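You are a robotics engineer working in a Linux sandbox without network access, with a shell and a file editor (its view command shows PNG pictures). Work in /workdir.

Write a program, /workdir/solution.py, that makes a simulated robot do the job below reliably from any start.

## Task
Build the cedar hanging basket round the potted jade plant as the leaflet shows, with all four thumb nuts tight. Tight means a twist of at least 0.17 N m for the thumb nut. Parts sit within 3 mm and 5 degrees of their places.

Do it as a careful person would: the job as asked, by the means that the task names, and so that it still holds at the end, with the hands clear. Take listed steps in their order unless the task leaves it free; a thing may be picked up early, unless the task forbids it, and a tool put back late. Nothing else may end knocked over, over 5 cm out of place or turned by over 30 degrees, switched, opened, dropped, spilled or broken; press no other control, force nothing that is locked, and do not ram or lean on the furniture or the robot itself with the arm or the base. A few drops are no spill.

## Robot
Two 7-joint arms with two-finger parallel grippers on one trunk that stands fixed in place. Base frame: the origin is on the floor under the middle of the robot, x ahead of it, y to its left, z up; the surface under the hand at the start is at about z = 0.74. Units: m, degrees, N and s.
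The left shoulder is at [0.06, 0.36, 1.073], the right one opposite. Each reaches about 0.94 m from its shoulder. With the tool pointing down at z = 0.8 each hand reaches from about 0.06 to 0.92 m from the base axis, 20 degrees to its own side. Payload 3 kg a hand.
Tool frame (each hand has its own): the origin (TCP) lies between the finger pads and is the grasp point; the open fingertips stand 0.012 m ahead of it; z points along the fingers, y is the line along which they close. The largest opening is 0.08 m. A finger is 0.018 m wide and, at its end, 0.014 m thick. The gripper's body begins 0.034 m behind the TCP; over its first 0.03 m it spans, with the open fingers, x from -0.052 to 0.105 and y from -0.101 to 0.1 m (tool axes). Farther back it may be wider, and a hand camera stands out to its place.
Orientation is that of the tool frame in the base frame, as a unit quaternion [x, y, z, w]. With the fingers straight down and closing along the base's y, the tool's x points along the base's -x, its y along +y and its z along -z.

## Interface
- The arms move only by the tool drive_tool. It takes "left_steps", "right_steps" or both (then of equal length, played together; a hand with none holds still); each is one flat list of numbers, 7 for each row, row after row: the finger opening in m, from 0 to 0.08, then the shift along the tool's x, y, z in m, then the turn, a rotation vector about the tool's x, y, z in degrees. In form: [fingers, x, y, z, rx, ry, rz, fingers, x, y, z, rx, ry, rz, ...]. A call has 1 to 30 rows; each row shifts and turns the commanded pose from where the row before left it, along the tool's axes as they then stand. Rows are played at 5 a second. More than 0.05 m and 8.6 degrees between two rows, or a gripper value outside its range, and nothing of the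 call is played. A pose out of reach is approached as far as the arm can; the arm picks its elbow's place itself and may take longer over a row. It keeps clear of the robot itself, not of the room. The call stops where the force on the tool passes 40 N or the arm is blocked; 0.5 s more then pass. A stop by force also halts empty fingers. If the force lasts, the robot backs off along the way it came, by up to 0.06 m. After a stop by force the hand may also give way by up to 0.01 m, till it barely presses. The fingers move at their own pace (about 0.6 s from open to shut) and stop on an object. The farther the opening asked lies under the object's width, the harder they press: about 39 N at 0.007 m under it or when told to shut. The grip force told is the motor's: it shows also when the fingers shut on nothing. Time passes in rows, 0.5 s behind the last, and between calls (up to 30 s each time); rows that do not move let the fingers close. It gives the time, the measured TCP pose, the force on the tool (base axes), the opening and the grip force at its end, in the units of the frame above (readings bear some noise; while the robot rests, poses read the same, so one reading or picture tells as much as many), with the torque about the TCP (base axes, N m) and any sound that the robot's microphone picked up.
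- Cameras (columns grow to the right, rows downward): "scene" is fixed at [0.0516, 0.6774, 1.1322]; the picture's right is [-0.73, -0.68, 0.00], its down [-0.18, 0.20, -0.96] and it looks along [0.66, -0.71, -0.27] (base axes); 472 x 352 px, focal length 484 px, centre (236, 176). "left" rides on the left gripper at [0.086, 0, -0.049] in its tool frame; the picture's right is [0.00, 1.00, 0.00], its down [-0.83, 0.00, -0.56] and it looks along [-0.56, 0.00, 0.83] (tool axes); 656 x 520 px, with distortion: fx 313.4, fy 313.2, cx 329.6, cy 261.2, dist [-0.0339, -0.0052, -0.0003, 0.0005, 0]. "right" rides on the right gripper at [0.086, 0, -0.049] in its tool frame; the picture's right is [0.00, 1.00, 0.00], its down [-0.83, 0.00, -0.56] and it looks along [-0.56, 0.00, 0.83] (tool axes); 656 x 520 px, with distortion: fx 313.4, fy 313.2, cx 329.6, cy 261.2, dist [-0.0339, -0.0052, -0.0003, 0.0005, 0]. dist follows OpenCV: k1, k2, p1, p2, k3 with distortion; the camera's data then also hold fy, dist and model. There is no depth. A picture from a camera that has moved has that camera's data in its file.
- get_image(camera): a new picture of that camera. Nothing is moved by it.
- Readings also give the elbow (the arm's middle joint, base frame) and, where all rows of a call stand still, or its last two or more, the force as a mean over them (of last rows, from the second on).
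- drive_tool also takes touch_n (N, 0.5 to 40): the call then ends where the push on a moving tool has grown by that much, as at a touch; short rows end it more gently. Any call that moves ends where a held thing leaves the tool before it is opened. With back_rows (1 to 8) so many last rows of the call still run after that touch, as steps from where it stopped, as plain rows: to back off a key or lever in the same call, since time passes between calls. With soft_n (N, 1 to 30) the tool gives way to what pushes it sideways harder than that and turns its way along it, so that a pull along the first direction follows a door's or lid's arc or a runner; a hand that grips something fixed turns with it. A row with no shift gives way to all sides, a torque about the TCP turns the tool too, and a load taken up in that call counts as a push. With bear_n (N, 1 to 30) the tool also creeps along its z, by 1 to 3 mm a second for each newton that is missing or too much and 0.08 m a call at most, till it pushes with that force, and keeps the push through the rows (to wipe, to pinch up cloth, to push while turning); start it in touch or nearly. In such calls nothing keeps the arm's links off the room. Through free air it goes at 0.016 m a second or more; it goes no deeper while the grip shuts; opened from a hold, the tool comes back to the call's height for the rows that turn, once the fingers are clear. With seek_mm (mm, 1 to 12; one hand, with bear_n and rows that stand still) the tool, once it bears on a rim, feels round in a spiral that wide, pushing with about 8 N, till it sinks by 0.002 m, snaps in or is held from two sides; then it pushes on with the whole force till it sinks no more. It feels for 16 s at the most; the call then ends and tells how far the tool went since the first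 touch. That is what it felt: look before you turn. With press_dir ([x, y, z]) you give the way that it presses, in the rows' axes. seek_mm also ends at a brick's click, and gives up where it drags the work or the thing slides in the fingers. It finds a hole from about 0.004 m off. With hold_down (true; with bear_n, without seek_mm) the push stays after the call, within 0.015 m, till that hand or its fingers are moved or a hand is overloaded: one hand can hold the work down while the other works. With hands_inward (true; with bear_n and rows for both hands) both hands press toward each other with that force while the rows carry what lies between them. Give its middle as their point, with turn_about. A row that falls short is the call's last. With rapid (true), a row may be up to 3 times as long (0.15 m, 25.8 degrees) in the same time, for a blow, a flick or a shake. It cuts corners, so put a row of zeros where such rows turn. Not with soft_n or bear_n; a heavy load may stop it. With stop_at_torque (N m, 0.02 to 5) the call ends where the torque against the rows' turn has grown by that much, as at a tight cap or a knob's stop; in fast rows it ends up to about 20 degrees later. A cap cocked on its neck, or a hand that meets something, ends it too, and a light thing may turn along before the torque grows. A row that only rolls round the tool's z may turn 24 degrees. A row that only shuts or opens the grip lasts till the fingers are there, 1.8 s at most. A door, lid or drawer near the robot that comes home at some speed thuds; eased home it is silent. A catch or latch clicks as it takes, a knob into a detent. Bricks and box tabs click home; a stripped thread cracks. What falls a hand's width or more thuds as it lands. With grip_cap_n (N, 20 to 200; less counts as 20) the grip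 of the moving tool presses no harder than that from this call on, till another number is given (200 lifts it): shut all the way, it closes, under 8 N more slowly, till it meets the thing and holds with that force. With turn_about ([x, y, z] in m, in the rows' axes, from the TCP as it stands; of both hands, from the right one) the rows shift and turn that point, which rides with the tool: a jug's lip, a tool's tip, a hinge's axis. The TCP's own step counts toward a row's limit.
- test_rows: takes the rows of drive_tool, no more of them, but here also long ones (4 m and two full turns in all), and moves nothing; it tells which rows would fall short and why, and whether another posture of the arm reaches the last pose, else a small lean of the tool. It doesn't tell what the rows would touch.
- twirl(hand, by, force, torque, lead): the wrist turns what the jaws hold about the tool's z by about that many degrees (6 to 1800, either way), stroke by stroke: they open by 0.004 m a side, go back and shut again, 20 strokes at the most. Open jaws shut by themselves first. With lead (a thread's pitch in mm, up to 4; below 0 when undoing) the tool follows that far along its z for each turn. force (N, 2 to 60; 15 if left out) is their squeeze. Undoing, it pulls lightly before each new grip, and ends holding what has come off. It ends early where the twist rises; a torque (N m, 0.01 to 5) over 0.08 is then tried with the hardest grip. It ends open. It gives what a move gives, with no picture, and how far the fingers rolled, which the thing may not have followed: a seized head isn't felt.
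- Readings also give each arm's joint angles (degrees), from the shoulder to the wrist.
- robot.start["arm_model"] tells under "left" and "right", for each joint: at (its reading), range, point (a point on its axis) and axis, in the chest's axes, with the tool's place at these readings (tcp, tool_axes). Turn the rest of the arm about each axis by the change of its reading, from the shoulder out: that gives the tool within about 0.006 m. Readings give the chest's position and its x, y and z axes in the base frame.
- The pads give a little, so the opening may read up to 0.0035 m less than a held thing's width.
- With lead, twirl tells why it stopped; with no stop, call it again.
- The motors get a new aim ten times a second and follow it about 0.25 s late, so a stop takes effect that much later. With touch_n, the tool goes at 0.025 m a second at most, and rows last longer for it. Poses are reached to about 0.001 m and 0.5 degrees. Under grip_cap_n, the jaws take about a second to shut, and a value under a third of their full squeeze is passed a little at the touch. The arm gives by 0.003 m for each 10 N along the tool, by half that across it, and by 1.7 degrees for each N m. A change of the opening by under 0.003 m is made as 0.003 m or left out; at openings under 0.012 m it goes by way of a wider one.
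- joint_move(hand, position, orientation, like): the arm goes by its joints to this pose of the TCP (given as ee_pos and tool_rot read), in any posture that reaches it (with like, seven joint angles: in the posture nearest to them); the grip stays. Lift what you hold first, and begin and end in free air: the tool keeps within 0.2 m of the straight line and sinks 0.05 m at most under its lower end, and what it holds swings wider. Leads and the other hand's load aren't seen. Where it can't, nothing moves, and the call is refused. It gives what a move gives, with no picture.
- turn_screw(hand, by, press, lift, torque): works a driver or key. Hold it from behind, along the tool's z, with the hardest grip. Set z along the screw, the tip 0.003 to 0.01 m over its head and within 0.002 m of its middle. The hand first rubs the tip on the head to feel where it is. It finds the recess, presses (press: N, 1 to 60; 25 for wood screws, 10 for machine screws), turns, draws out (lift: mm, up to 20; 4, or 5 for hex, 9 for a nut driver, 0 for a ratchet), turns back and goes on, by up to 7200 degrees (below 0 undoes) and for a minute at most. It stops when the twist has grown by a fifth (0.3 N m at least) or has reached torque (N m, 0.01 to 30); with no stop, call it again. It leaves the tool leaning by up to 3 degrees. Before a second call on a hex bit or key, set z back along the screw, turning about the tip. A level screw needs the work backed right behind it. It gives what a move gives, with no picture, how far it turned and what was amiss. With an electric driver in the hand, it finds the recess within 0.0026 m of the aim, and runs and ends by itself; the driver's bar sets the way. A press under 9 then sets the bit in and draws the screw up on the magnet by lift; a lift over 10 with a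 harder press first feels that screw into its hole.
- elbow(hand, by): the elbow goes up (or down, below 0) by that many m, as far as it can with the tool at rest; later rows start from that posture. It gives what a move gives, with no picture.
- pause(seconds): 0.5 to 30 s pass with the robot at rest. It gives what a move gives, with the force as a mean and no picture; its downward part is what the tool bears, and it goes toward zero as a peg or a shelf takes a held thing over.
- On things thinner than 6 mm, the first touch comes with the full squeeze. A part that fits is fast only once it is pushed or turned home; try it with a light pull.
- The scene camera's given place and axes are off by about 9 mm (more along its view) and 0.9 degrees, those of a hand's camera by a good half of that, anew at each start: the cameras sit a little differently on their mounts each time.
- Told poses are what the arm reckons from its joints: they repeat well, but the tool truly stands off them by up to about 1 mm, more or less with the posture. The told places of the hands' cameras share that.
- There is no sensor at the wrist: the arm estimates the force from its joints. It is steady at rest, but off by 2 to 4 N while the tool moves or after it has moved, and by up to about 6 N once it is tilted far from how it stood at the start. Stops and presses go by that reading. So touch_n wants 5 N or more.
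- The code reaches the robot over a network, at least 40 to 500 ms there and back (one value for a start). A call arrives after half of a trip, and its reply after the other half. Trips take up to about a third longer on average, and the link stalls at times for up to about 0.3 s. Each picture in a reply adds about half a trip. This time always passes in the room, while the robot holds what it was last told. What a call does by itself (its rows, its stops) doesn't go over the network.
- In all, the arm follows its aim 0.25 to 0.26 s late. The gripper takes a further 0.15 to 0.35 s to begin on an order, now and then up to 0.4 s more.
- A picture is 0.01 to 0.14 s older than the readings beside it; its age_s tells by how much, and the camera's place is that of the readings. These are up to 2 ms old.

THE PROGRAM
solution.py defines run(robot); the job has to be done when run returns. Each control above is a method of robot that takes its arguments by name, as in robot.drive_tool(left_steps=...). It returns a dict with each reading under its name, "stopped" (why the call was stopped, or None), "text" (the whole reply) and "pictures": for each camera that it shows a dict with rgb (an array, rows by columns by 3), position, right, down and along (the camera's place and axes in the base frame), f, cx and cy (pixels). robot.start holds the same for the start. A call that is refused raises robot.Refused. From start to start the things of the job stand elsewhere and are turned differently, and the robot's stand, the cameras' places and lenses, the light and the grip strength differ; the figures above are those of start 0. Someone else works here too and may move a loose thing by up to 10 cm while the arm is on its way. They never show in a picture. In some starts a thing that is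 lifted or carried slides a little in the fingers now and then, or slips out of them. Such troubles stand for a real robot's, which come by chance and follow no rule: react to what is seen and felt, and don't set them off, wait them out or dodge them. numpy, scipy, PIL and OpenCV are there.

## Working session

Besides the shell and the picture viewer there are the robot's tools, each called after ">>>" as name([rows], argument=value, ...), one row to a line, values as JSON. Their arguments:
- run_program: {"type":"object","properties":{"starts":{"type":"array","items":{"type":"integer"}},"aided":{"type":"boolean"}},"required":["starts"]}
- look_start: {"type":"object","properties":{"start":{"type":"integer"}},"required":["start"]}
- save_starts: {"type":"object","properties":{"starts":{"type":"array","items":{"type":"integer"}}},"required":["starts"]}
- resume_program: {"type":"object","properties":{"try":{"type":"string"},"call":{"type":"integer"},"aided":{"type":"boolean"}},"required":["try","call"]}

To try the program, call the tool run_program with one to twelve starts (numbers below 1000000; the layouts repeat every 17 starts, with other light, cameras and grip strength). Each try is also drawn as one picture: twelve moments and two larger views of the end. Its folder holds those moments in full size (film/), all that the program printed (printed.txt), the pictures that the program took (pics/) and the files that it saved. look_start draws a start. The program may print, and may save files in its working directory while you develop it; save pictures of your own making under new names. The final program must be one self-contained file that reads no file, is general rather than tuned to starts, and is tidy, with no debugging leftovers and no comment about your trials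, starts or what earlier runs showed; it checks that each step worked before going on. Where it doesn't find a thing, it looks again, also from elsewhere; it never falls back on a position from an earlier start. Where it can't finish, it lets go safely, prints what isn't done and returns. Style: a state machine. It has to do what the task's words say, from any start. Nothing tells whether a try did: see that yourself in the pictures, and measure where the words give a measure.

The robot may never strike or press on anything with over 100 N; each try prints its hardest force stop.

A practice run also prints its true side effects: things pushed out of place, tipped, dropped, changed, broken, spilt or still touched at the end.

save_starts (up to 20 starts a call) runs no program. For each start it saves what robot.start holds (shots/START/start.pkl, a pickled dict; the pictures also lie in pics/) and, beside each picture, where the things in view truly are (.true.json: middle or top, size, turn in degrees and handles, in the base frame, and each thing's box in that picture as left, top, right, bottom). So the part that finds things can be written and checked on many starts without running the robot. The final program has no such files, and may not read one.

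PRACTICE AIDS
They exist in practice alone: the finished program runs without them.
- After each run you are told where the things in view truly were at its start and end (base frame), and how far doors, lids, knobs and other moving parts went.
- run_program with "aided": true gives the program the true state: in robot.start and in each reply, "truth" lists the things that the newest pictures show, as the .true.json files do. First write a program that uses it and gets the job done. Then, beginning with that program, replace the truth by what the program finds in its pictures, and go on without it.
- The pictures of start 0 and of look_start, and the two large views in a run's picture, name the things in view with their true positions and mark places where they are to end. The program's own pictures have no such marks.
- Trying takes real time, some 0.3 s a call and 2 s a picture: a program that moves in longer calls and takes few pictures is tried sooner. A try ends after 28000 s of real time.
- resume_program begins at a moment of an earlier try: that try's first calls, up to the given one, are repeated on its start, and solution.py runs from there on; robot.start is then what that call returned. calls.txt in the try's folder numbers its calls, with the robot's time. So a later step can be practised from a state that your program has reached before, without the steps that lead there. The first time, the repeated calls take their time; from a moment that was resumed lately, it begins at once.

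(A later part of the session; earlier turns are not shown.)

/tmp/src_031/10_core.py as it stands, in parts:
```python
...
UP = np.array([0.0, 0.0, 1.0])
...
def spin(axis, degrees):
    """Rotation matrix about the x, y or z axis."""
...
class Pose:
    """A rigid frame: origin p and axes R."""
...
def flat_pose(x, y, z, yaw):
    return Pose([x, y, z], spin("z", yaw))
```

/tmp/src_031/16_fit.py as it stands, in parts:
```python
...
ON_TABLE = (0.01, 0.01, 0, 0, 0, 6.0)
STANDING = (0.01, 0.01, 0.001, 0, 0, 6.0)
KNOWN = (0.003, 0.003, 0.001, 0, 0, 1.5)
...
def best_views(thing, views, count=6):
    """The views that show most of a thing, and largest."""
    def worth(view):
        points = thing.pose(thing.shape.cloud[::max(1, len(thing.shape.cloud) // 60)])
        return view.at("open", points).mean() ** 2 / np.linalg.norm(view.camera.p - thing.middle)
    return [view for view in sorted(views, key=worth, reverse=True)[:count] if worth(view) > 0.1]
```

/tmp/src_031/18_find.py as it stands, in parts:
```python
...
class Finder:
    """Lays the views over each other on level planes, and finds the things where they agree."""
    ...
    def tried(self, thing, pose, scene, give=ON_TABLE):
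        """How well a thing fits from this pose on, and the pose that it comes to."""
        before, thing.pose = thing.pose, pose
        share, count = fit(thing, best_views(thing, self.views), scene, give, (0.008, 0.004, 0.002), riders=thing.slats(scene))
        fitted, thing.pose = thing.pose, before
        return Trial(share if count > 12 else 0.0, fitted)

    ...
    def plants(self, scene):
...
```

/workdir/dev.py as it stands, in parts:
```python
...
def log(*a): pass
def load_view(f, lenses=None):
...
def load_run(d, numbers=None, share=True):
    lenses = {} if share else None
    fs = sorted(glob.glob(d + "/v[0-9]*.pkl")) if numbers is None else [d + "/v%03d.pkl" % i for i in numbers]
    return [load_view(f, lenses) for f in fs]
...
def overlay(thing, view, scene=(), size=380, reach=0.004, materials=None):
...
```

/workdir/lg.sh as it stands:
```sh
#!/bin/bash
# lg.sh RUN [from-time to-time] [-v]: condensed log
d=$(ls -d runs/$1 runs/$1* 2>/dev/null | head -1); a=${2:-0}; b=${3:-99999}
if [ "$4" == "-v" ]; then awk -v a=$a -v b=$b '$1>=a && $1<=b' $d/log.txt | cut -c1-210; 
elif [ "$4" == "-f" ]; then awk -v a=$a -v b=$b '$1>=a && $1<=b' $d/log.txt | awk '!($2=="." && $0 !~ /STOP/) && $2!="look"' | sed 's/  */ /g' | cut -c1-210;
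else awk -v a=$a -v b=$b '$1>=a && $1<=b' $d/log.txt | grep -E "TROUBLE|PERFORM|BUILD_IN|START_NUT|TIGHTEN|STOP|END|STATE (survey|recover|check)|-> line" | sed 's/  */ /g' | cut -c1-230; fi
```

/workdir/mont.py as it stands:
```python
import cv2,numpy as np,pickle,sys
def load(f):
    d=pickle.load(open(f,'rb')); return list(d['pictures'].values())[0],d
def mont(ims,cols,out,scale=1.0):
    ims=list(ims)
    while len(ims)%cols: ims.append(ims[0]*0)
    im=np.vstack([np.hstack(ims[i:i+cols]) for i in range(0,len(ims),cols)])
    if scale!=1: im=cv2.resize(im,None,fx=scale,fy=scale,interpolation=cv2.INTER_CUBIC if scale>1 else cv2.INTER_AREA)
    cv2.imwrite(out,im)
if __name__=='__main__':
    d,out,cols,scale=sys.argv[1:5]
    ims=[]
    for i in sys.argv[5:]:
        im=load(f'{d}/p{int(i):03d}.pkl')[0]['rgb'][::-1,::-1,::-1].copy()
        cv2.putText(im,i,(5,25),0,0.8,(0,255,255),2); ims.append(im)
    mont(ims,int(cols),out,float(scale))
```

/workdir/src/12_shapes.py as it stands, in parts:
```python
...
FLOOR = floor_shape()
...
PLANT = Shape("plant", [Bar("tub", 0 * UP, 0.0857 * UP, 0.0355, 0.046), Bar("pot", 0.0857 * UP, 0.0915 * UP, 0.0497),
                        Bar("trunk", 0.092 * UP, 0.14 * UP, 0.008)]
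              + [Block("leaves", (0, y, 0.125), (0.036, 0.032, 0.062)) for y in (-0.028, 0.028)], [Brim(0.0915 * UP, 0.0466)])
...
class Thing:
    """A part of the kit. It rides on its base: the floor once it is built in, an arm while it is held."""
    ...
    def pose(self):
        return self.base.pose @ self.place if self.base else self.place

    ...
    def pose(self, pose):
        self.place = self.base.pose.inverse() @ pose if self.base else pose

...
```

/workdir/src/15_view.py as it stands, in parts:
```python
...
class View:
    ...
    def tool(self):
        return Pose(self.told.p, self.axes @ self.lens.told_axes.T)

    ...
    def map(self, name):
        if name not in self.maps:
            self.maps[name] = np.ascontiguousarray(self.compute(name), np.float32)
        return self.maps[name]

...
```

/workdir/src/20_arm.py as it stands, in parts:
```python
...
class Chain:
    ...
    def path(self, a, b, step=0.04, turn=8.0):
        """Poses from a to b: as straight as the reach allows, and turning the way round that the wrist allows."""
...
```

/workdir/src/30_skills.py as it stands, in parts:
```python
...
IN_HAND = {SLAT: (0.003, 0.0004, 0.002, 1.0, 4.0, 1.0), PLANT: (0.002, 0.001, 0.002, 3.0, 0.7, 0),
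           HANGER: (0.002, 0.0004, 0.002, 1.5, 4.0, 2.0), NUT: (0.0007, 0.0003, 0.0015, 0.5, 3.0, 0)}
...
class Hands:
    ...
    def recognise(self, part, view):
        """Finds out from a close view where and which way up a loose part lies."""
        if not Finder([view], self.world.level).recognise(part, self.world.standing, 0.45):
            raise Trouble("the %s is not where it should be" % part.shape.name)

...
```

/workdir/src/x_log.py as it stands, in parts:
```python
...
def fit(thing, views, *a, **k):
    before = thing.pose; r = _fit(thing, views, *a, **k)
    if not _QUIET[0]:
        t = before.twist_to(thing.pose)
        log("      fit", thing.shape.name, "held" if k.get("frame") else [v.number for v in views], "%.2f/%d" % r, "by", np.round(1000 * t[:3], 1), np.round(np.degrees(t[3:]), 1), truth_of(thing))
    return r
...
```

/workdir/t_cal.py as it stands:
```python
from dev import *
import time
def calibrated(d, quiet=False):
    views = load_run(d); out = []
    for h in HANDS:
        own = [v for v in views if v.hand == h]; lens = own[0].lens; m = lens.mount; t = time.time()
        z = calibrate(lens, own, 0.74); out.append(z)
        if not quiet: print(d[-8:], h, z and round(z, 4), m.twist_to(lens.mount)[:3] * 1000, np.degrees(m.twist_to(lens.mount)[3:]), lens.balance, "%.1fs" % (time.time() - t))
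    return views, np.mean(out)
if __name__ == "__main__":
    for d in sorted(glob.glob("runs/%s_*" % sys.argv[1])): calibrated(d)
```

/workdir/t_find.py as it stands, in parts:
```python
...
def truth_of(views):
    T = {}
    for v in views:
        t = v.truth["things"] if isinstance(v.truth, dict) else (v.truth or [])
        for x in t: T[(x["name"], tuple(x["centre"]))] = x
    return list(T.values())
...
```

```bash
cd /workdir && ./lg.sh 031_start1019 0 1000 | cut -c1-180 | grep -v "line_up"
```

```text
 0.0 STATE survey call 0
 62.3 PERFORM right BUILD plant [ 0.4597 -0.1406 0.7397] yaw -52 -> [ 0.45 -0.33 0.7397] yaw -52 open 0.040
 85.6 TROUBLE the plant is not where it should be | site:2358 perform:2028 take:1987 reach_for:1962 recognise:1931
 85.6 STATE recover call 42
 89.1 STATE survey call 44
 154.4 PERFORM left BUILD nut [ 0.5243 -0.0244 0.7477] yaw 0 -> [0.57 0.09 0.7477] yaw 0 open 0.035
 190.3 . 95 l [0.5696 0.0902 0.756 ] yaw -80.3 tilt 13.7 F [ 1.4 -0.6 -1.3] Tz 0.17 w 0.0242 g37 q [ 21 36 8 123 27 14 -80] el 0.02 STOP stopped in row 5 (left hand): the force on 
 193.8 PERFORM left BUILD nut [ 0.5961 -0.0294 0.7477] yaw 0 -> [0.51 0.12 0.7477] yaw 0 open 0.035
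 216.1 PERFORM left BUILD nut [0.6169 0.0285 0.7477] yaw 0 -> [0.54 0.18 0.7477] yaw 0 open 0.035
 238.3 PERFORM left SLIDE floor [ 0.7561 -0.0638 0.7397] yaw -87 -> [ 0.55 -0.06 0.7397] yaw -95 open 0.032
 258.1 BUILD_IN left BUILD slat [0.6219 0.1982 0.7497] yaw 95 -> [ 0.6304 -0.066 0.7818] yaw 85 open 0.032
 271.7 . 146 l [0.6216 0.2028 0.777 ] yaw -84.7 tilt 15.0 F [ 0.2 -1.4 -0.6] Tz 0.02 w 0.0 g29 q [ 29 37 -11 114 -12 37 -55] el -0.03 STOP stopped in row 8 (left hand): the held th
 271.7 TROUBLE the left hand was stopped: stopped in row 8 (left hand): the held thing left the tool; the commanded pose is now the measured one | slats:2370 build:2366 build_in:21
 271.7 STATE recover call 146
 276.3 STATE survey call 150
 341.0 BUILD_IN left BUILD slat [0.6219 0.1991 0.7497] yaw 96 -> [ 0.6301 -0.0656 0.7818] yaw 85 open 0.032
 387.0 BUILD_IN left BUILD slat [0.4723 0.238 0.7497] yaw 38 -> [ 0.4705 -0.0524 0.7813] yaw 85 open 0.032
 417.2 . 231 l [ 0.4705 -0.0568 0.8416] yaw 85.5 tilt 15.5 F [ 0.5 -0.3 -3.7] Tz 0.09 w 0.0195 g37 q [ 59 26 -13 124 41 26 96] el -0.03 STOP stopped in row 4 (left hand): the force
 428.7 BUILD_IN left BUILD slat [0.6813 0.2128 0.7497] yaw 84 -> [0.5566 0.0204 0.802 ] yaw 175 open 0.032
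 465.9 BUILD_IN left BUILD slat [0.7316 0.1856 0.7497] yaw 92 -> [ 0.5437 -0.139 0.8018] yaw -5 open 0.032
 500.4 BUILD_IN left BUILD slat [0.7711 0.2947 0.7497] yaw 92 -> [ 0.6291 -0.0663 0.8218] yaw 85 open 0.032
 533.5 PERFORM left RAKE slat [0.845 0.1911 0.7497] yaw 98 -> [0.8054 0.1855 0.7497] yaw 98 open 0.060
 549.6 BUILD_IN left BUILD slat [0.8082 0.1838 0.7501] yaw 98 -> [ 0.4703 -0.0531 0.822 ] yaw -95 open 0.032
 593.4 BUILD_IN right BUILD plant [ 0.3716 -0.1612 0.7396] yaw -95 -> [ 0.5499 -0.0596 0.7519] yaw -95 open 0.040
 606.5 . 342 r [ 0.3694 -0.157 0.8964] yaw -4.1 tilt 0.4 F [-0.8 -1. 1.9] Tz 0.20 w 0.04 g0 q [ 7 -12 29 161 11 30 30] el 0.03 STOP stopped in row 10 (right hand): the force on the
 606.5 TROUBLE the hand met something on its way to the plant | plant:2373 build:2366 build_in:2116 take:1987 reach_for:1973
 606.5 STATE recover call 342
 610.0 STATE survey call 344
 678.6 BUILD_IN right BUILD plant [ 0.3689 -0.1589 0.7403] yaw -94 -> [ 0.5497 -0.0586 0.7519] yaw -95 open 0.040
 693.8 . 388 r [ 0.3684 -0.1576 0.8968] yaw -4.2 tilt 0.6 F [-1.6 0.7 0.8] Tz 0.23 w 0.04 g0 q [ 10 -12 26 161 10 30 31] el 0.03 STOP stopped in row 10 (right hand): the force on t
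 693.8 TROUBLE the hand met something on its way to the plant | plant:2373 build:2366 build_in:2116 take:1987 reach_for:1973
 693.8 STATE recover call 388
 697.1 STATE survey call 390
 765.1 BUILD_IN right BUILD plant [ 0.3681 -0.1595 0.7403] yaw -94 -> [ 0.5492 -0.0588 0.7519] yaw -95 open 0.040
 781.2 . 433 r [ 0.3681 -0.1581 0.8961] yaw -5.2 tilt 0.5 F [-1.4 -1.1 5.2] Tz 0.16 w 0.04 g0 q [ 5 -12 31 161 12 30 30] el 0.04 STOP stopped in row 11 (right hand): the force on t
 781.2 TROUBLE the hand met something on its way to the plant | plant:2373 build:2366 build_in:2116 take:1987 reach_for:1973
 781.2 STATE recover call 433
 784.7 STATE survey call 435
 860.5 BUILD_IN right BUILD plant [ 0.3655 -0.1642 0.7399] yaw -94 -> [ 0.5497 -0.0588 0.7519] yaw -95 open 0.040
 878.7 . 486 r [ 0.3686 -0.1585 0.8967] yaw -8.3 tilt 2.1 F [-1. 0.4 0.7] Tz 0.11 w 0.04 g0 q [ 28 -10 5 160 3 32 39] el 0.01 STOP stopped in row 10 (right hand): the force on the 
 878.7 TROUBLE the hand met something on its way to the plant | plant:2373 build:2366 build_in:2116 take:1987 reach_for:1973
 878.7 STATE recover call 486
 882.3 STATE survey call 488
 950.9 BUILD_IN right BUILD plant [ 0.3647 -0.1603 0.7406] yaw -94 -> [ 0.5495 -0.0586 0.7519] yaw -95 open 0.040
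 966.1 . 531 r [ 0.3692 -0.159 0.8786] yaw -4.1 tilt 2.0 F [-1.8 0.8 2.4] Tz 0.13 w 0.04 g0 q [ 20 -7 13 161 6 28 33] el 0.01 STOP stopped in row 14 (right hand): the force on the 
 966.1 TROUBLE the hand met something on its way to the plant | plant:2373 build:2366 build_in:2116 take:1987 reach_for:1973
 966.1 STATE recover call 531
 969.6 STATE survey call 533
```

```bash
cd /workdir && ./lg.sh 031_start1019 593 612 -v | sed 's/  */ /g' | cut -c1-200; ./lg.sh 031_start1019 1000 1120 -f | grep -v "nut \|slat " | cut -c1-180; grep -n "look" runs/031_start1019/log.txt | awk '$2>590 && $2<612 || $2>950 && $2<970|| $2>1030 && $2<1100' | tr -s ' ' | tr '\n' ';'; grep -i "plant" runs/031_start1019/printed.txt | head
```

```text
 593.4 . 336 l [ 0.4699 -0.0493 0.8861] yaw -94.5 tilt 14.9 F [-0.4 -1.6 -0.8] Tz 0.03 w 0.0325 g0 q [ 34 25 14 112 -21 56 -33] el 0.03 
 593.4 look 123 left
 593.4 fit floor [123] 0.83/348 by [-0.1 -0. -0. ] [ 0. 0. -0.] 
 593.4 fit floor [123] 0.80/262 by [ 0. -0.1 -0. ] [ 0. 0. -0.] 
 593.4 fit slat [123] 0.98/51 by [ 0.1 0. -0.3] [ 0.3 -0.3 -0. ] 
 593.4 fit slat [123] 0.98/51 by [ 0. -0. -0.] [-0. -0.2 -0. ] 
 593.4 STATE slats call 337
 593.4 STATE plant call 337
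 593.4 BUILD_IN right BUILD plant [ 0.3716 -0.1612 0.7396] yaw -95 -> [ 0.5499 -0.0596 0.7519] yaw -95 open 0.040
 598.4 . 338 l [0.5401 0.4995 1.1408] yaw 0.0 tilt 0.4 F [-0.5 -0.3 -0.7] Tz 0.12 w 0.0325 g0 q [ -2 -11 -13 120 -3 70 -14] el 0.01 
 602.9 . 339 r [ 0.3681 -0.1571 0.9289] yaw -5.1 tilt 2.7 F [-1.8 0.3 0.5] Tz 0.06 w 0.04 g0 q [ 8 -18 29 161 11 36 32] el 0.05 
 603.8 . 340 r [ 0.3682 -0.1571 0.9289] yaw -5.1 tilt 2.7 F [-1.6 0.4 0.4] Tz 0.06 w 0.04 g0 q [ 8 -18 29 161 11 36 32] el 0.05 
 603.8 look 124 right
 603.8 fit plant [124] 0.93/60 by [-0.2 -0.3 0. ] [-0. -0. 0.7] 
 603.8 fit plant [124] 0.93/60 by [-2.8 2.1 0.7] [1.4 1.5 0. ] 
 603.8 fit plant [124] 0.93/60 by [-0.3 0.1 0. ] [0.1 0.1 0. ] 
 606.5 . 342 r [ 0.3694 -0.157 0.8964] yaw -4.1 tilt 0.4 F [-0.8 -1. 1.9] Tz 0.20 w 0.04 g0 q [ 7 -12 29 161 11 30 30] el 0.03 STOP stopped in row 10 (right hand): the force on the tool changed by
 606.5 TROUBLE the hand met something on its way to the plant | plant:2373 build:2366 build_in:2116 take:1987 reach_for:1973
 606.5 STATE recover call 342
 608.5 . 343 r [ 0.3684 -0.1571 0.917 ] yaw -4.1 tilt 0.4 F [-1. 0.6 -1. ] Tz 0.04 w 0.048 g0 q [ 8 -16 28 161 12 35 29] el 0.04 
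 610.0 . 344 r [ 0.3685 -0.1572 0.9569] yaw -4.1 tilt 0.4 F [-1.9 1.6 -0.4] Tz 0.03 w 0.048 g0 q [ 9 -22 26 159 14 43 27] el 0.05 
 610.0 STATE survey call 344
 611.1 . 345 r [ 0.3685 -0.1573 0.9568] yaw -4.1 tilt 0.4 F [-1.9 1.9 -0.5] Tz 0.03 w 0.048 g0 q [ 9 -22 26 159 14 43 27] el 0.05 
 1037.1 floor [ 0.5496 -0.0588 0.7399] -95 0 
 1037.1 hanger [ 0.7824 -0.3412 0.7397] 4 0 
 1037.1 plant [ 0.3659 -0.1603 0.7397] -57 0 
 1037.1 STATE upright call 572
 1037.1 STATE site call 572
 1037.1 STATE slats call 572
 1037.1 STATE plant call 572
 1037.1 BUILD_IN right BUILD plant [ 0.3659 -0.1603 0.7397] yaw -57 -> [ 0.5496 -0.0588 0.7519] yaw -95 open 0.040
 1047.1 fit plant [219] 0.98/60 by [-0.9 0.1 0. ] [ 0. 0. -0.] 
 1047.1 fit plant [219] 0.98/60 by [-0. -0.1 0.4] [ 0. 0. -0.] 
 1047.1 fit plant [219] 0.98/60 by [-0. -0. 0.1] [ 0. 0. -0.] 
 1051.4 fit plant [220] 0.98/49 by [-0.1 -0.4 0.1] [0. 0. 0.] 
 1051.4 fit plant [219, 220] 0.96/109 by [ 0. 0.1 -0.1] [0. 0. 0.] 
 1055.3 fit plant held 1.00/52 by [ 1.2 -1.8 0.5] [-0.8 -0.7 0. ] 
 1055.3 fit plant held 1.00/52 by [ 1.2 -2. 8.4] [-0.9 -0.7 0. ] 
 1055.3 fit plant held 1.00/51 by [ 1.2 -2.2 16.3] [-1.1 -0.7 0. ] 
 1055.3 LINE_UP 
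 1062.2 fit plant held 1.00/52 by [ 0.2 -0.8 -0.2] [-0.3 -0.1 -0. ] 
 1062.2 fit plant held 1.00/51 by [ 0.1 -1.1 7.5] [-0.5 0. -0. ] 
 1062.2 fit plant held 1.00/51 by [ 0.1 -1.7 15. ] [-0.9 0.1 0. ] 
 1062.2 fit floor [222] 0.79/282 by [-0.3 0.2 -0.8] [0. 0. 0.] 
 1062.2 fit floor [222] 0.73/179 by [-0.1 -0.1 -0.2] [ 0. 0. -0.] 
 1064.2 fit plant held 1.00/52 by [ 0.7 0.1 -0.1] [ 0.1 -0.4 -0. ] 
 1064.2 fit plant held 1.00/51 by [ 0.5 -0.2 7.7] [-0.1 -0.3 -0. ] 
 1064.2 fit plant held 1.00/51 by [ 0.5 -0.3 15.6] [-0.2 -0.3 -0. ] 
 1064.2 fit floor [223] 0.89/258 by [-0.2 -0. 0.2] [ 0. 0. -0.] 
 1064.2 fit floor [222, 223] 0.80/333 by [0. 0. 0.] [0. 0. 0.] 
 1064.2 -> line_up [-0.37 -0.18 0. ]
 1067.2 fit plant held 1.00/52 by [-0.3 0. 0.1] [0. 0.1 0. ] 
 1067.2 fit plant held 1.00/51 by [-0.3 -0.4 7.8] [-0.3 0.2 0. ] 
 1067.2 fit plant held 1.00/51 by [-0.4 -0.6 15.6] [-0.4 0.3 0. ] 
 1077.2 fit floor [225] 0.89/339 by [ 0.1 -0.2 -0.3] [ 0. 0. -0.] 
 1077.2 fit floor [225] 0.88/173 by [-0.1 -0.1 -0. ] [0. 0. 0.] 
 1077.2 fit plant [225] 0.88/59 by [ 0.4 -0.3 -0.5] [ 0. 0. -0.] 
 1077.2 fit plant [225] 0.85/59 by [ 0. 0. -0.1] [ 0. 0. -0.] 
 1079.6 STATE plant call 594
 1079.6 STATE hanger call 594
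 1079.6 BUILD_IN right BUILD hanger [ 0.7824 -0.3412 0.7397] yaw 4 -> [ 0.5492 -0.059 0.8309] yaw 85 open 0.030
 1083.1 fit hanger [227] 0.68/332 by [ 0.1 -0.3 0. ] [0. 0. 0.2] 
 1083.1 fit hanger [227] 0.68/332 by [ 0.1 -0.3 0. ] [0. 0. 0.2] 
 1083.1 fit hanger [227] 0.70/333 by [ 0.5 0.1 -1.6] [-0. 0.1 -0. ] 
 1083.1 fit hanger [227] 0.69/333 by [ 0.4 0.1 -0.9] [0. 0. 0.] 
 1083.1 fit hanger [227] 0.69/333 by [ 0.1 0. -0.2] [ 0. 0. -0.] 
 1087.3 fit hanger [228] 0.75/336 by [ 0.2 -0.2 -0.3] [ 0. 0. -0.2] 
 1087.3 fit hanger [227, 228] 0.72/669 by [-0.2 0. 0.2] [0. 0. 0.1] 
 1090.9 fit hanger held 0.72/329 by [-0.1 -0.4 0. ] [-0.2 0.4 -0.3] 
 1090.9 fit hanger held 0.73/329 by [ 0.1 -0.4 7.8] [-0.2 0.4 -0.3] 
 1090.9 fit hanger held 0.73/329 by [ 0.3 -0.3 15.4] [-0.2 0.5 -0.3] 
 1090.9 LINE_UP 
 1102.0 fit hanger held 0.78/329 by [ 1.1 -0.2 -0. ] [ 0. -0.2 0. ] 
 1102.0 fit hanger held 0.79/329 by [ 1.1 -0.1 7.8] [-0. -0.3 0. ] 
 1102.0 fit hanger held 0.79/329 by [ 1.1 -0. 15.5] [-0. -0.3 0. ] 
 1102.0 fit floor [230] 0.84/257 by [-0.3 0.7 0.1] [ 0. 0. -0.] 
 1102.0 fit floor [230] 0.80/123 by [-0.1 -0.1 0.2] [0. 0. 0.1] 
 1104.1 fit hanger held 0.72/329 by [ 0.1 -0.1 0. ] [-0. -0. -0.] 
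 1104.1 fit hanger held 0.73/329 by [0.1 0. 7.8] [-0.1 -0. -0. ] 
 1104.1 fit hanger held 0.71/329 by [ 0.2 0.5 15.2] [-0. -0.1 0. ] 
 1104.1 fit floor [231] 0.83/233 by [ 0.2 0.2 -0. ] [ 0. 0. -0.1] 
 1104.1 fit floor [230, 231] 0.83/231 by [-0.1 -0.3 0.2] [0. 0. 0.1] 
 1104.1 -> line_up [-0.12 -0.04 0. ]
 1107.2 fit hanger held 0.64/329 by [ 0.2 -0.6 0.5] [-0.1 -0.1 0.4] 
 1107.2 fit hanger held 0.61/329 by [-0.1 2.2 5.7] [0.1 0. 0.4] 
 1107.2 fit hanger held 0.55/331 by [ 0. 5.8 10.4] [ 0.7 0. -0.4] 
 1113.6 fit floor [233] 0.89/349 by [ 0.2 0.3 -0.3] [0. 0. 0.] 
 1113.6 fit floor [233] 0.91/219 by [-0.1 0. 0.2] [0. 0. 0.1] 
 1113.6 fit hanger [233] 0.63/307 by [ 0.3 1.5 -1.5] [ 0.4 -0.2 -0.2] 
 1113.6 fit hanger [233] 0.63/309 by [-0. 0.1 -0.2] [-0. 0. -0.] 
 1113.6 STATE hanger call 614
 1113.6 STATE nuts call 614
652: 593.4 look 123 left;663: 603.8 look 124 right;928: 950.9 look 199 right;948: 962.6 look 200 right;992: 1030.7 look 216 right;994: 1033.8 look 217 right;996: 1037.1 look 218 right;1017: 1047.1 look 219 right;1022: 1051.4 look 220 right;1027: 1055.3 look 221 right;1034: 1062.2 look 222 right;1041: 1064.2 look 223 right;1049: 1067.2 look 224 right;1057: 1077.2 look 225 right;1063: 1079.6 look 226 right;1068: 1083.1 look 227 right;1075: 1087.3 look 228 right;1080: 1090.9 look 229 right;Trouble (bring the basket's floor within reach): the plant is not where it should be
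Trouble (set the plant in the ring): the hand met something on its way to the plant
Trouble (set the plant in the ring): the hand met something on its way to the plant
Trouble (set the plant in the ring): the hand met something on its way to the plant
Trouble (set the plant in the ring): the hand met something on its way to the plant
Trouble (set the plant in the ring): the hand met something on its way to the plant
```

```bash
cd /workdir && python3 dev.py 031_start1019 3 0.7 19 124 200 219 220 226; grep "  plant " runs/031_start1019/log.txt
```

```text
   62.3        plant [ 0.4597 -0.1406  0.7397] -52 0 
  154.4        plant [ 0.3691 -0.1582  0.7397] -52 0 
  341.0        plant [ 0.3716 -0.1612  0.7396] -95 3 
  678.6        plant [ 0.3689 -0.1589  0.7403] -94 0 
  765.1        plant [ 0.3681 -0.1595  0.7403] -94 0 
  860.5        plant [ 0.3655 -0.1642  0.7399] -94 3 
  950.9        plant [ 0.3647 -0.1603  0.7406] -94 2 
 1037.1        plant [ 0.3659 -0.1603  0.7397] -57 0 
 1738.5        plant [ 0.5467 -0.0573  0.7516] -95 0 built
```

View /workdir/v/m.png

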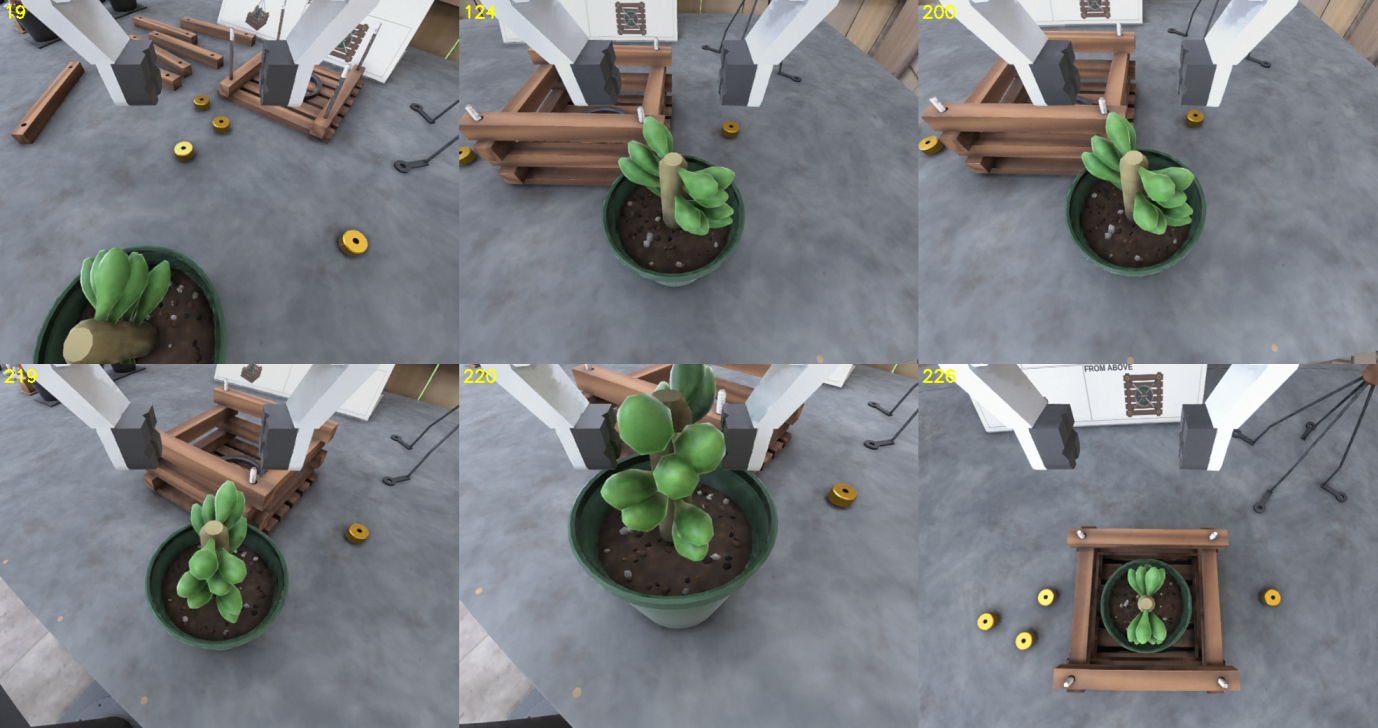

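```bash
cd /workdir && grep -n "look" runs/031_start1019/log.txt | awk '$2>89 && $2<155 || $2>276 && $2<342 || $2>610 && $2<679|| $2>969 && $2<1038' | awk '{print $4}' | tr '\n' ' '; cat > /tmp/d4.py <<'EOF'
import sys; sys.path.insert(0,"/workdir")
from dev import *
d="/workdir/runs/031_start1019"
for a in map(int,sys.argv[1:]):
    V=load_run(d,range(a,a+18)); W=V[0].world; F=Finder(V,0.7397); p=next(t for t in W if t.shape is PLANT)
    bv=best_views(p,V); print(a,p.pose.p,"best views",[v.number for v in bv],[ "%.2f/%d"%fit(Thing(PLANT,p.pose),[v],W[:0],ON_TABLE,(0.008,0.004,0.002)) for v in bv])
    print("  tried",F.tried(p,p.pose,W).share,"recognise",F.recognise(Thing(PLANT,p.pose),[t for t in W if t is not p]),"search",[(t.pose.p,t.pose.yaw) for t in F.plants([t for t in W if t is not p])])
    if a==int(sys.argv[1]): mont([overlay(p,v,W,330) for v in bv],3,"/workdir/v/m.png")
EOF
```

```text
20 21 22 23 24 25 26 27 28 29 30 31 32 33 34 35 36 37 59 60 61 62 63 64 65 66 67 68 69 70 71 72 73 74 75 76 125 126 127 128 129 130 131 132 133 134 135 136 137 138 139 140 141 142 201 202 203 204 205 206 207 208 209 210 211 212 213 214 215 216 217 218 
```

```bash
cd /workdir && python3 /tmp/d4.py 59 20 125 201
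```

```text
59 [ 0.3691 -0.1582  0.7397] best views [67, 74, 63, 75, 64, 59] ['0.79/52', '0.68/56', '0.66/59', '0.53/59', '0.71/62', '0.78/54']
  tried 0.49707602339181284 recognise False search []
20 [ 0.4597 -0.1406  0.7397] best views [32, 35, 28, 36, 25, 26] ['0.00/60', '0.00/60', '0.00/54', '0.16/61', '0.00/58', '0.00/64']
  tried 0.061971830985915494 recognise False search [(array([ 0.3691, -0.1582,  0.7397]), -51.74826818772114)]
125 [ 0.3684 -0.1593  0.7403] best views [133, 141, 129, 130, 131, 137] ['0.96/53', '0.47/58', '0.71/52', '0.55/53', '0.67/33', '0.66/38']
  tried 0.519298245614035 recognise True search []
201 [ 0.3641 -0.1601  0.7408] best views [216, 209, 205, 213, 217, 206] ['0.68/62', '0.78/51', '0.73/51', '0.66/35', '0.42/60', '0.58/53']
  tried 0.49523809523809526 recognise False search [(array([ 0.3659, -0.1603,  0.7397]), -56.52259848968907)]
```

View /workdir/v/m.png

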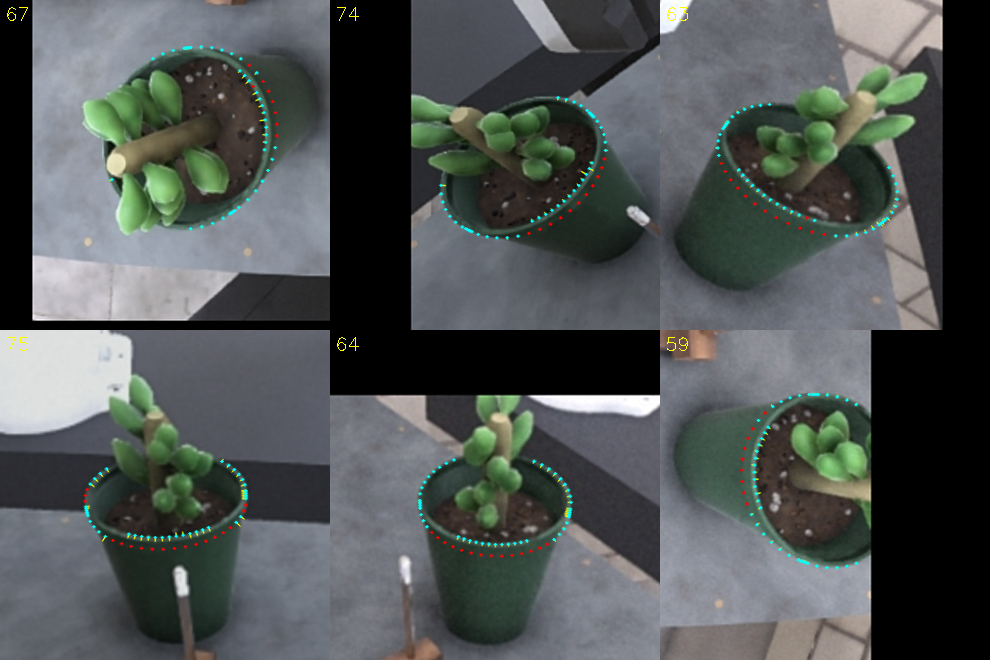

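```bash
cd /workdir && sed -n 26,188p src/12_shapes.py; cat t_pl.py
```

```text
def circle(axis, count):
    """Unit vectors all round an axis."""
    first = unit(np.cross(axis, np.eye(3)[np.argmin(np.abs(axis))]))
    angles = np.linspace(0, 2 * np.pi, count, endpoint=False)[:, None]
    return np.cos(angles) * first + np.sin(angles) * np.cross(axis, first)


def middles(length, spacing):
    count = max(2, int(round(length / spacing)))
    return (np.arange(count)[:, None] + 0.5) / count


class Block:
    """A box along the axes of its thing."""

    def __init__(self, material, middle, size):
        self.material, self.middle, self.half = material, np.array(middle, float), np.array(size, float) / 2
        points, along, faces = [], [], []
        for i, a, b in np.ndindex(3, 2, 2):
            normals = np.eye(3)[[(i + 1) % 3, (i + 2) % 3]] * [[2 * a - 1], [2 * b - 1]]
            steps = (2 * middles(2 * self.half[i], 0.007) - 1) * np.eye(3)[i]
            points.append(self.middle + (normals.sum(0) + steps) * self.half)
            along += [np.eye(3)[i]] * len(steps)
            faces += [normals] * len(steps)
        self.points, self.along, self.faces = np.vstack(points), np.array(along), np.array(faces)

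    def surface(self):
        return box_surface(self.middle - self.half, self.middle + self.half, 0.007)

    def outline(self, eye):
        """Points on the outline as seen from `eye`, the way it runs there, and the way outward."""
        facing = np.einsum("nfi,ni->nf", self.faces, eye - self.points) > 0
        edge = facing[:, 0] != facing[:, 1]
        return self.points[edge], self.along[edge], self.faces[edge].sum(1)

    def depth(self, eye, rays):
        ends = (self.middle - eye + self.half * [[[-1]], [[1]]]) / rays
        enter, leave = ends.min(0).max(1), ends.max(0).min(1)
        return np.where((enter < leave) & (enter > 0), enter, np.inf)


class Bar:
    """A cylinder or cone from a to b. Seen at a slope under `gloss`, its ends mirror the room and don't count as part of it."""

    def __init__(self, material, a, b, radius, end_radius=None, gloss=0.0):
        self.material, self.a, self.b, self.radius, self.gloss = material, np.array(a, float), np.array(b, float), radius, gloss
        self.length = np.linalg.norm(self.b - self.a)
        self.axis = (self.b - self.a) / self.length
        self.flare = 0.0 if end_radius is None else (end_radius - radius) / self.length
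        self.round = circle(self.axis, int(np.clip(radius / 0.0005, 8, 48)))

    def skin(self, along, outward):
        return self.a + along * self.axis + (self.radius + self.flare * along) * outward

    def surface(self):
        along = np.linspace(0, self.length, int(self.length / 0.007) + 2)
        lids = [self.a + end * self.axis + share * (self.radius + self.flare * end) * self.round[::3]
                for end in (0, self.length) for share in np.arange(0, self.radius - 0.004, 0.008) / self.radius]
        return np.vstack([self.skin(s, self.round) for s in along] + lids)

    def outline(self, eye):
        height = (eye - self.a) @ self.axis
        across = eye - self.a - height * self.axis
        limit = self.radius + self.flare * height
        parts = [(np.empty((0, 3)),) * 3]
        if abs(limit) < np.linalg.norm(across):
            cosine = limit / np.linalg.norm(across)
            along = middles(self.length, min(0.007, self.length / 5)) * self.length
            for sine in np.sqrt(1 - cosine ** 2) * np.array([-1, 1]):
                outward = cosine * unit(across) + sine * np.cross(self.axis, unit(across)) + 0 * along
                parts.append((self.skin(along, outward), self.axis + self.flare * outward, outward))
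        if self.radius > 0.0025:
            for end, way in ((0.0, -1), (self.length, 1)):
                outward = self.round[(self.round @ across > limit) != (way * (height - end) > self.gloss * np.linalg.norm(across))]
                parts.append((self.skin(end, outward), np.cross(self.axis, outward), outward + way * self.axis))
        return [np.vstack(column) for column in zip(*parts)]

    def depth(self, eye, rays):
        offset = eye - self.a
        start, rate = offset @ self.axis, rays @ self.axis + 1e-12
        near, far = np.sort((np.array([[0], [self.length]]) - start) / rate, 0)
        radius = self.radius + self.flare * start
        a = 1 - rate ** 2 * (1 + self.flare ** 2)
        b = rays @ offset - rate * (start + self.flare * radius)
        c = offset @ offset - start ** 2 - radius ** 2
        best = np.full(len(rays), np.inf)
        entry = (-b - np.sqrt(np.maximum(b * b - a * c, 0))) / np.where(np.abs(a) < 1e-9, 1e-9, a) + 1e-5
        for t in (np.clip(entry, near, far), near):
            best = np.where((a * t * t + 2 * b * t + c < 0) & (t > 0), t, best)
        return best


class Hole:
    """The mouth of a bore in a flat face."""
    material = "hole"

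    def __init__(self, middle, normal, radius):
        self.middle, self.normal, self.radius = np.array(middle, float), np.array(normal, float), radius
        self.round = circle(self.normal, 16)

    def shown(self, eye):
        return np.full(len(self.round), unit(eye - self.middle) @ self.normal > 0.2)

    def outline(self, eye):
        outward = self.round[self.shown(eye)]
        return self.middle + self.radius * outward, np.cross(self.normal, outward), outward


class Brim(Hole):
    """The inner edge of the pot's rim; its near part stands out against the soil."""
    material = "soil"

    def __init__(self, middle, radius):
        super().__init__(middle, UP, radius)
        self.round = circle(UP, 72)

    def shown(self, eye):
        return self.round @ unit(at_height(eye, 0)) > 0.85


def hoop(material, middle, axis, radius, thickness, count):
    points = np.array(middle) + radius * circle(np.array(axis, float), count)
    return [Bar(material, a, b, thickness / 2) for a, b in zip(points, np.roll(points, 1, 0))]


class Shape:
    """The form of a kind of thing, in its own frame."""

    def __init__(self, name, solids, holes=()):
        self.name, self.solids = name, solids
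        self.marks = [part for part in solids if part.material in CONTRASTS] + list(holes)
        self.cloud = np.vstack([part.surface() for part in solids])
        self.low, self.high = self.cloud.min(0), self.cloud.max(0)
        self.middle = (self.low + self.high) / 2
        self.radius = np.linalg.norm(self.cloud - self.middle, axis=1).max()
        self.tall = self.high[2] - self.low[2] > 0.05


def floor_shape():
    solids = [Block(material, (0, y, (low + high) / 2), (0.199, 0.024, high - low)) for y in np.linspace(-0.08, 0.08, 6)
              for material, low, high in (("shade", 0, BOARD_TOP - 0.0005), ("wood", BOARD_TOP - 0.0005, BOARD_TOP))]
    solids += [Block("wood", (x, 0, RAIL_TOP - SLAT_SIDE / 2), (SLAT_SIDE, 0.2, SLAT_SIDE)) for x in (-0.08, 0.08)]
    solids += hoop("ring", (0, 0, BOARD_TOP + 0.004), UP, 0.045, 0.008, 10)
    for corner in CORNERS:
        solids += [Bar("shank", corner + RAIL_TOP * UP, corner + 0.093 * UP, 0.003),
                   Bar("steel", corner + 0.093 * UP, corner + 0.102 * UP, 0.0031),
                   Bar("steel", corner + 0.102 * UP, corner + ROD_TOP * UP, 0.0031, 0.0022)]
    return Shape("floor", solids)


def hanger_shape():
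    solids = KNOB.solids + hoop("loop", 0.2245 * UP, (0, 1, 0), 0.0165, 0.004, 10)
    for corner in CORNERS:
        bends = [r * unit(corner) + z * UP for r, z in ((0.102, 0.003), (0.075, 0.003), (0.066, 0.05), (0.007, 0.172))]
        solids += [Bar("iron", corner, corner + EYE_THICKNESS * UP, 0.0105), Bar("tab", bends[0], bends[1], 0.003)]
        solids += [Bar("iron", a, b, 0.0018) for a, b in zip(bends[1:], bends[2:])]
    return Shape("hanger", solids)


FLOOR = floor_shape()
KNOB = Shape("knob", [Bar("wood", 0.172 * UP, 0.208 * UP, 0.013)])
HANGER = hanger_shape()
SLAT = Shape("slat", [Block("wood", (0, 0, 0), (0.2, SLAT_SIDE, SLAT_SIDE))],
from dev import *
for st in sys.argv[1:]:
    d='runs/'+st; print(st); last=None; F=None
    for f in sorted(glob.glob(d+'/v*.pkl')):
        x=pickle.load(open(f,'rb')); T=x['truth'] or []
        fl=[t for t in T if t['name']=='basket floor']; pl=[t for t in T if t['name']=='potted jade plant']
        if fl and pl:
            F=flat_pose(*fl[0]['centre'],fl[0]['yaw']); o=F.inverse()(np.array(pl[0]['centre']))
            if np.hypot(*o[:2])<0.01 and o[2]<0.045:
                cur=np.r_[1000*o[:2],1000*np.array(fl[0]['centre'][:2]),fl[0]['yaw'],pl[0]['yaw']]
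                if last is None or np.abs(cur-last).max()>0.15: print("  ",f[-7:-4],"%.0f"%x['clock'],np.round(cur,1),"base off",np.round(1000*(np.array(pl[0]['centre'])-fl[0]['centre'])[:2],1))
                last=cur
```

```bash
cd /workdir && cat > t_pot.py <<'EOF'
from dev import *
tub=PLANT.solids[0]; marks=list(PLANT.marks)
def variant(v):
    tub.material="tub" if v=="A" else "pot"; PLANT.marks=marks+([tub] if v=="B" else [])
R={}
for d in sorted(glob.glob("runs/029*")+glob.glob("runs/03[01]*")):
    last=None; seen=set(); L=[]
    for l in open(d+"/log.txt"):
        w=l.split()
        if len(w)>2 and w[1]=="look": last=int(w[2])
        if "fit plant " in l and last not in seen: seen.add(last); L.append((last,"held" in l))
    for n,held in L:
        v=load_view(d+"/v%03d.pkl"%n); t=next(x for x in v.world if x.shape is PLANT); p0=t.pose; v.held=[]
        fl=next(x for x in v.world if x.shape is FLOOR); inb=np.linalg.norm((t.pose.p-fl.pose.p)[:2])<0.01 and not held
        if inb and "fit floor" : fit(fl,[v],v.world,KNOWN,(0.004,0.002))
        T=v.truth and [x for x in v.truth if x["name"]=="potted jade plant"]; T=T and T[0]
        if T and np.linalg.norm((t.pose.p-T["centre"])[:2])>0.01: continue
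        for var in "ABC":
            variant(var); t.pose=p0
            s,c=fit(t,[v],[x for x in v.world if x is not t],*((IN_HAND[PLANT],(0.008,0.004,0.002,0.0015)) if held else (KNOWN if inb else STANDING,(0.008,0.004,0.002,0.0015))),frame=v.tool if held else None)
            e=1000*(t.pose(0.078*UP)-T["centre"])@spin("z",v.tool.yaw) if T else np.full(3,np.nan)
            R.setdefault(("held" if held else "basket" if inb else "table",var),[]).append((s,*e,t.pose.tilt-T["tilt"] if T else np.nan))
    V=load_run(d,range(1,19)); 
    if os.path.exists(d+"/v019.pkl"):
        W=load_view(d+"/v019.pkl"); t=next(x for x in W.world if x.shape is PLANT)
        for v in V: v.lens=load_view(d+"/v%03d.pkl"%(8 if v.hand=="left" else 18)).lens if 0 else v.lens
for k in sorted(R):
    A=np.array(R[k],float); print(k,"n=%d share %s mean %s sd %s max %s"%(len(A),np.percentile(A[:,0],[0,5,50]).round(2),np.nanmean(A[:,1:],0).round(2),np.nanstd(A[:,1:],0).round(2),np.nanmax(np.abs(A[:,1:]),0).round(1)))
from t_find import calibrated, truth_of
for d in sorted(glob.glob("runs/014*"))+[59,125,201]:
    if isinstance(d,int): V=load_run("runs/031_start1019",range(d,d+18)); level=.7397; c=np.array([.3675,-.159])
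    else: V,level=calibrated(d,True); c=np.array([x for x in truth_of(V) if x["name"]=="potted jade plant"][0]["centre"][:2])
    out=[]
    for var in "ABC":
        variant(var); r=Finder(V,level).tried(Thing(PLANT,Pose(UP)),flat_pose(*c+0.003,level,0),[]); out.append("%s %.2f %s"%(var,r.share,(1000*(r.pose.p[:2]-c)).round(1)))
    print(d,*out)
EOF
time python3 t_pot.py
```

```text
('basket', 'A') n=27 share [0.62 0.71 0.85] mean [-0.44 -0.19  0.    0.27] sd [0.54 0.56 0.64 0.78] max [1.7 1.1 1.2 3. ]
('basket', 'B') n=27 share [0.57 0.59 0.7 ] mean [-0.73 -0.17 -0.02  0.27] sd [0.59 0.51 0.66 0.78] max [2.2 1.1 1.4 3. ]
('basket', 'C') n=27 share [0.62 0.7  0.85] mean [-0.53 -0.19 -0.02  0.27] sd [0.6  0.55 0.64 0.78] max [2.  1.1 1.2 3. ]
('held', 'A') n=66 share [0.07 0.87 0.98] mean [ 0.43 -0.22  2.58  0.34] sd [ 0.42  0.83 13.3   0.98] max [ 1.2  3.9 83.4  5.9]
('held', 'B') n=66 share [0.05 0.64 0.79] mean [ 0.43 -0.36  2.64  0.2 ] sd [ 0.5   0.49 13.62  0.35] max [ 1.2  1.4 85.4  1.1]
('held', 'C') n=66 share [0.13 0.94 1.  ] mean [ 0.41 -0.24  2.56  0.34] sd [ 0.45  0.77 13.12  0.96] max [ 1.2  3.4 82.3  5.8]
('table', 'A') n=46 share [0.   0.87 0.96] mean [ 0.23 -0.44  0.31  0.  ] sd [0.43 0.58 0.39 0.  ] max [1.  1.4 1.1 0. ]
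('table', 'B') n=46 share [0.   0.63 0.77] mean [ 0.19 -0.44  0.31  0.  ] sd [0.43 0.58 0.4  0.  ] max [0.9 1.4 1.1 0. ]
('table', 'C') n=46 share [0.   0.9  0.98] mean [ 0.24 -0.44  0.31  0.  ] sd [0.43 0.58 0.4  0.  ] max [0.9 1.4 1.1 0. ]
runs/014_start35 A 0.73 [-0.3 -0.8] B 0.73 [-0.2 -0.9] C 0.82 [-0.2 -0.8]
runs/014_start36 A 0.77 [ 0.7 -0. ] B 0.79 [ 0.7 -0. ] C 0.87 [ 0.7 -0.1]
runs/014_start37 A 0.68 [0.4 0.1] B 0.70 [0.5 0. ] C 0.78 [0.4 0.1]
runs/014_start38 A 0.80 [-0.4 -1. ] B 0.71 [-0.4 -1.2] C 0.84 [-0.4 -1.1]
runs/014_start39 A 0.77 [0.4 1.1] B 0.67 [0.5 1.1] C 0.83 [0.4 1.1]
runs/014_start40 A 0.73 [0.6 0.3] B 0.80 [0.7 0.4] C 0.86 [0.5 0.3]
runs/014_start41 A 0.70 [0.  0.5] B 0.61 [0.  0.5] C 0.76 [0.1 0.5]
runs/014_start42 A 0.72 [ 0.4 -0.3] B 0.71 [ 0.5 -0.3] C 0.83 [ 0.5 -0.4]
runs/014_start49 A 0.78 [ 0.1 -0.6] B 0.68 [ 0.1 -0.7] C 0.81 [ 0.1 -0.7]
59 A 0.50 [2.2 1. ] B 0.69 [2.3 0.8] C 0.61 [2.2 0.9]
125 A 0.47 [2.  0.8] B 0.54 [2.7 0.8] C 0.61 [2.3 0.7]
201 A 0.52 [-1.4 -1.2] B 0.63 [-1.5 -1.4] C 0.64 [-1.4 -1.1]
real	0m36.097s
user	0m34.717s
sys	0m0.976s
```

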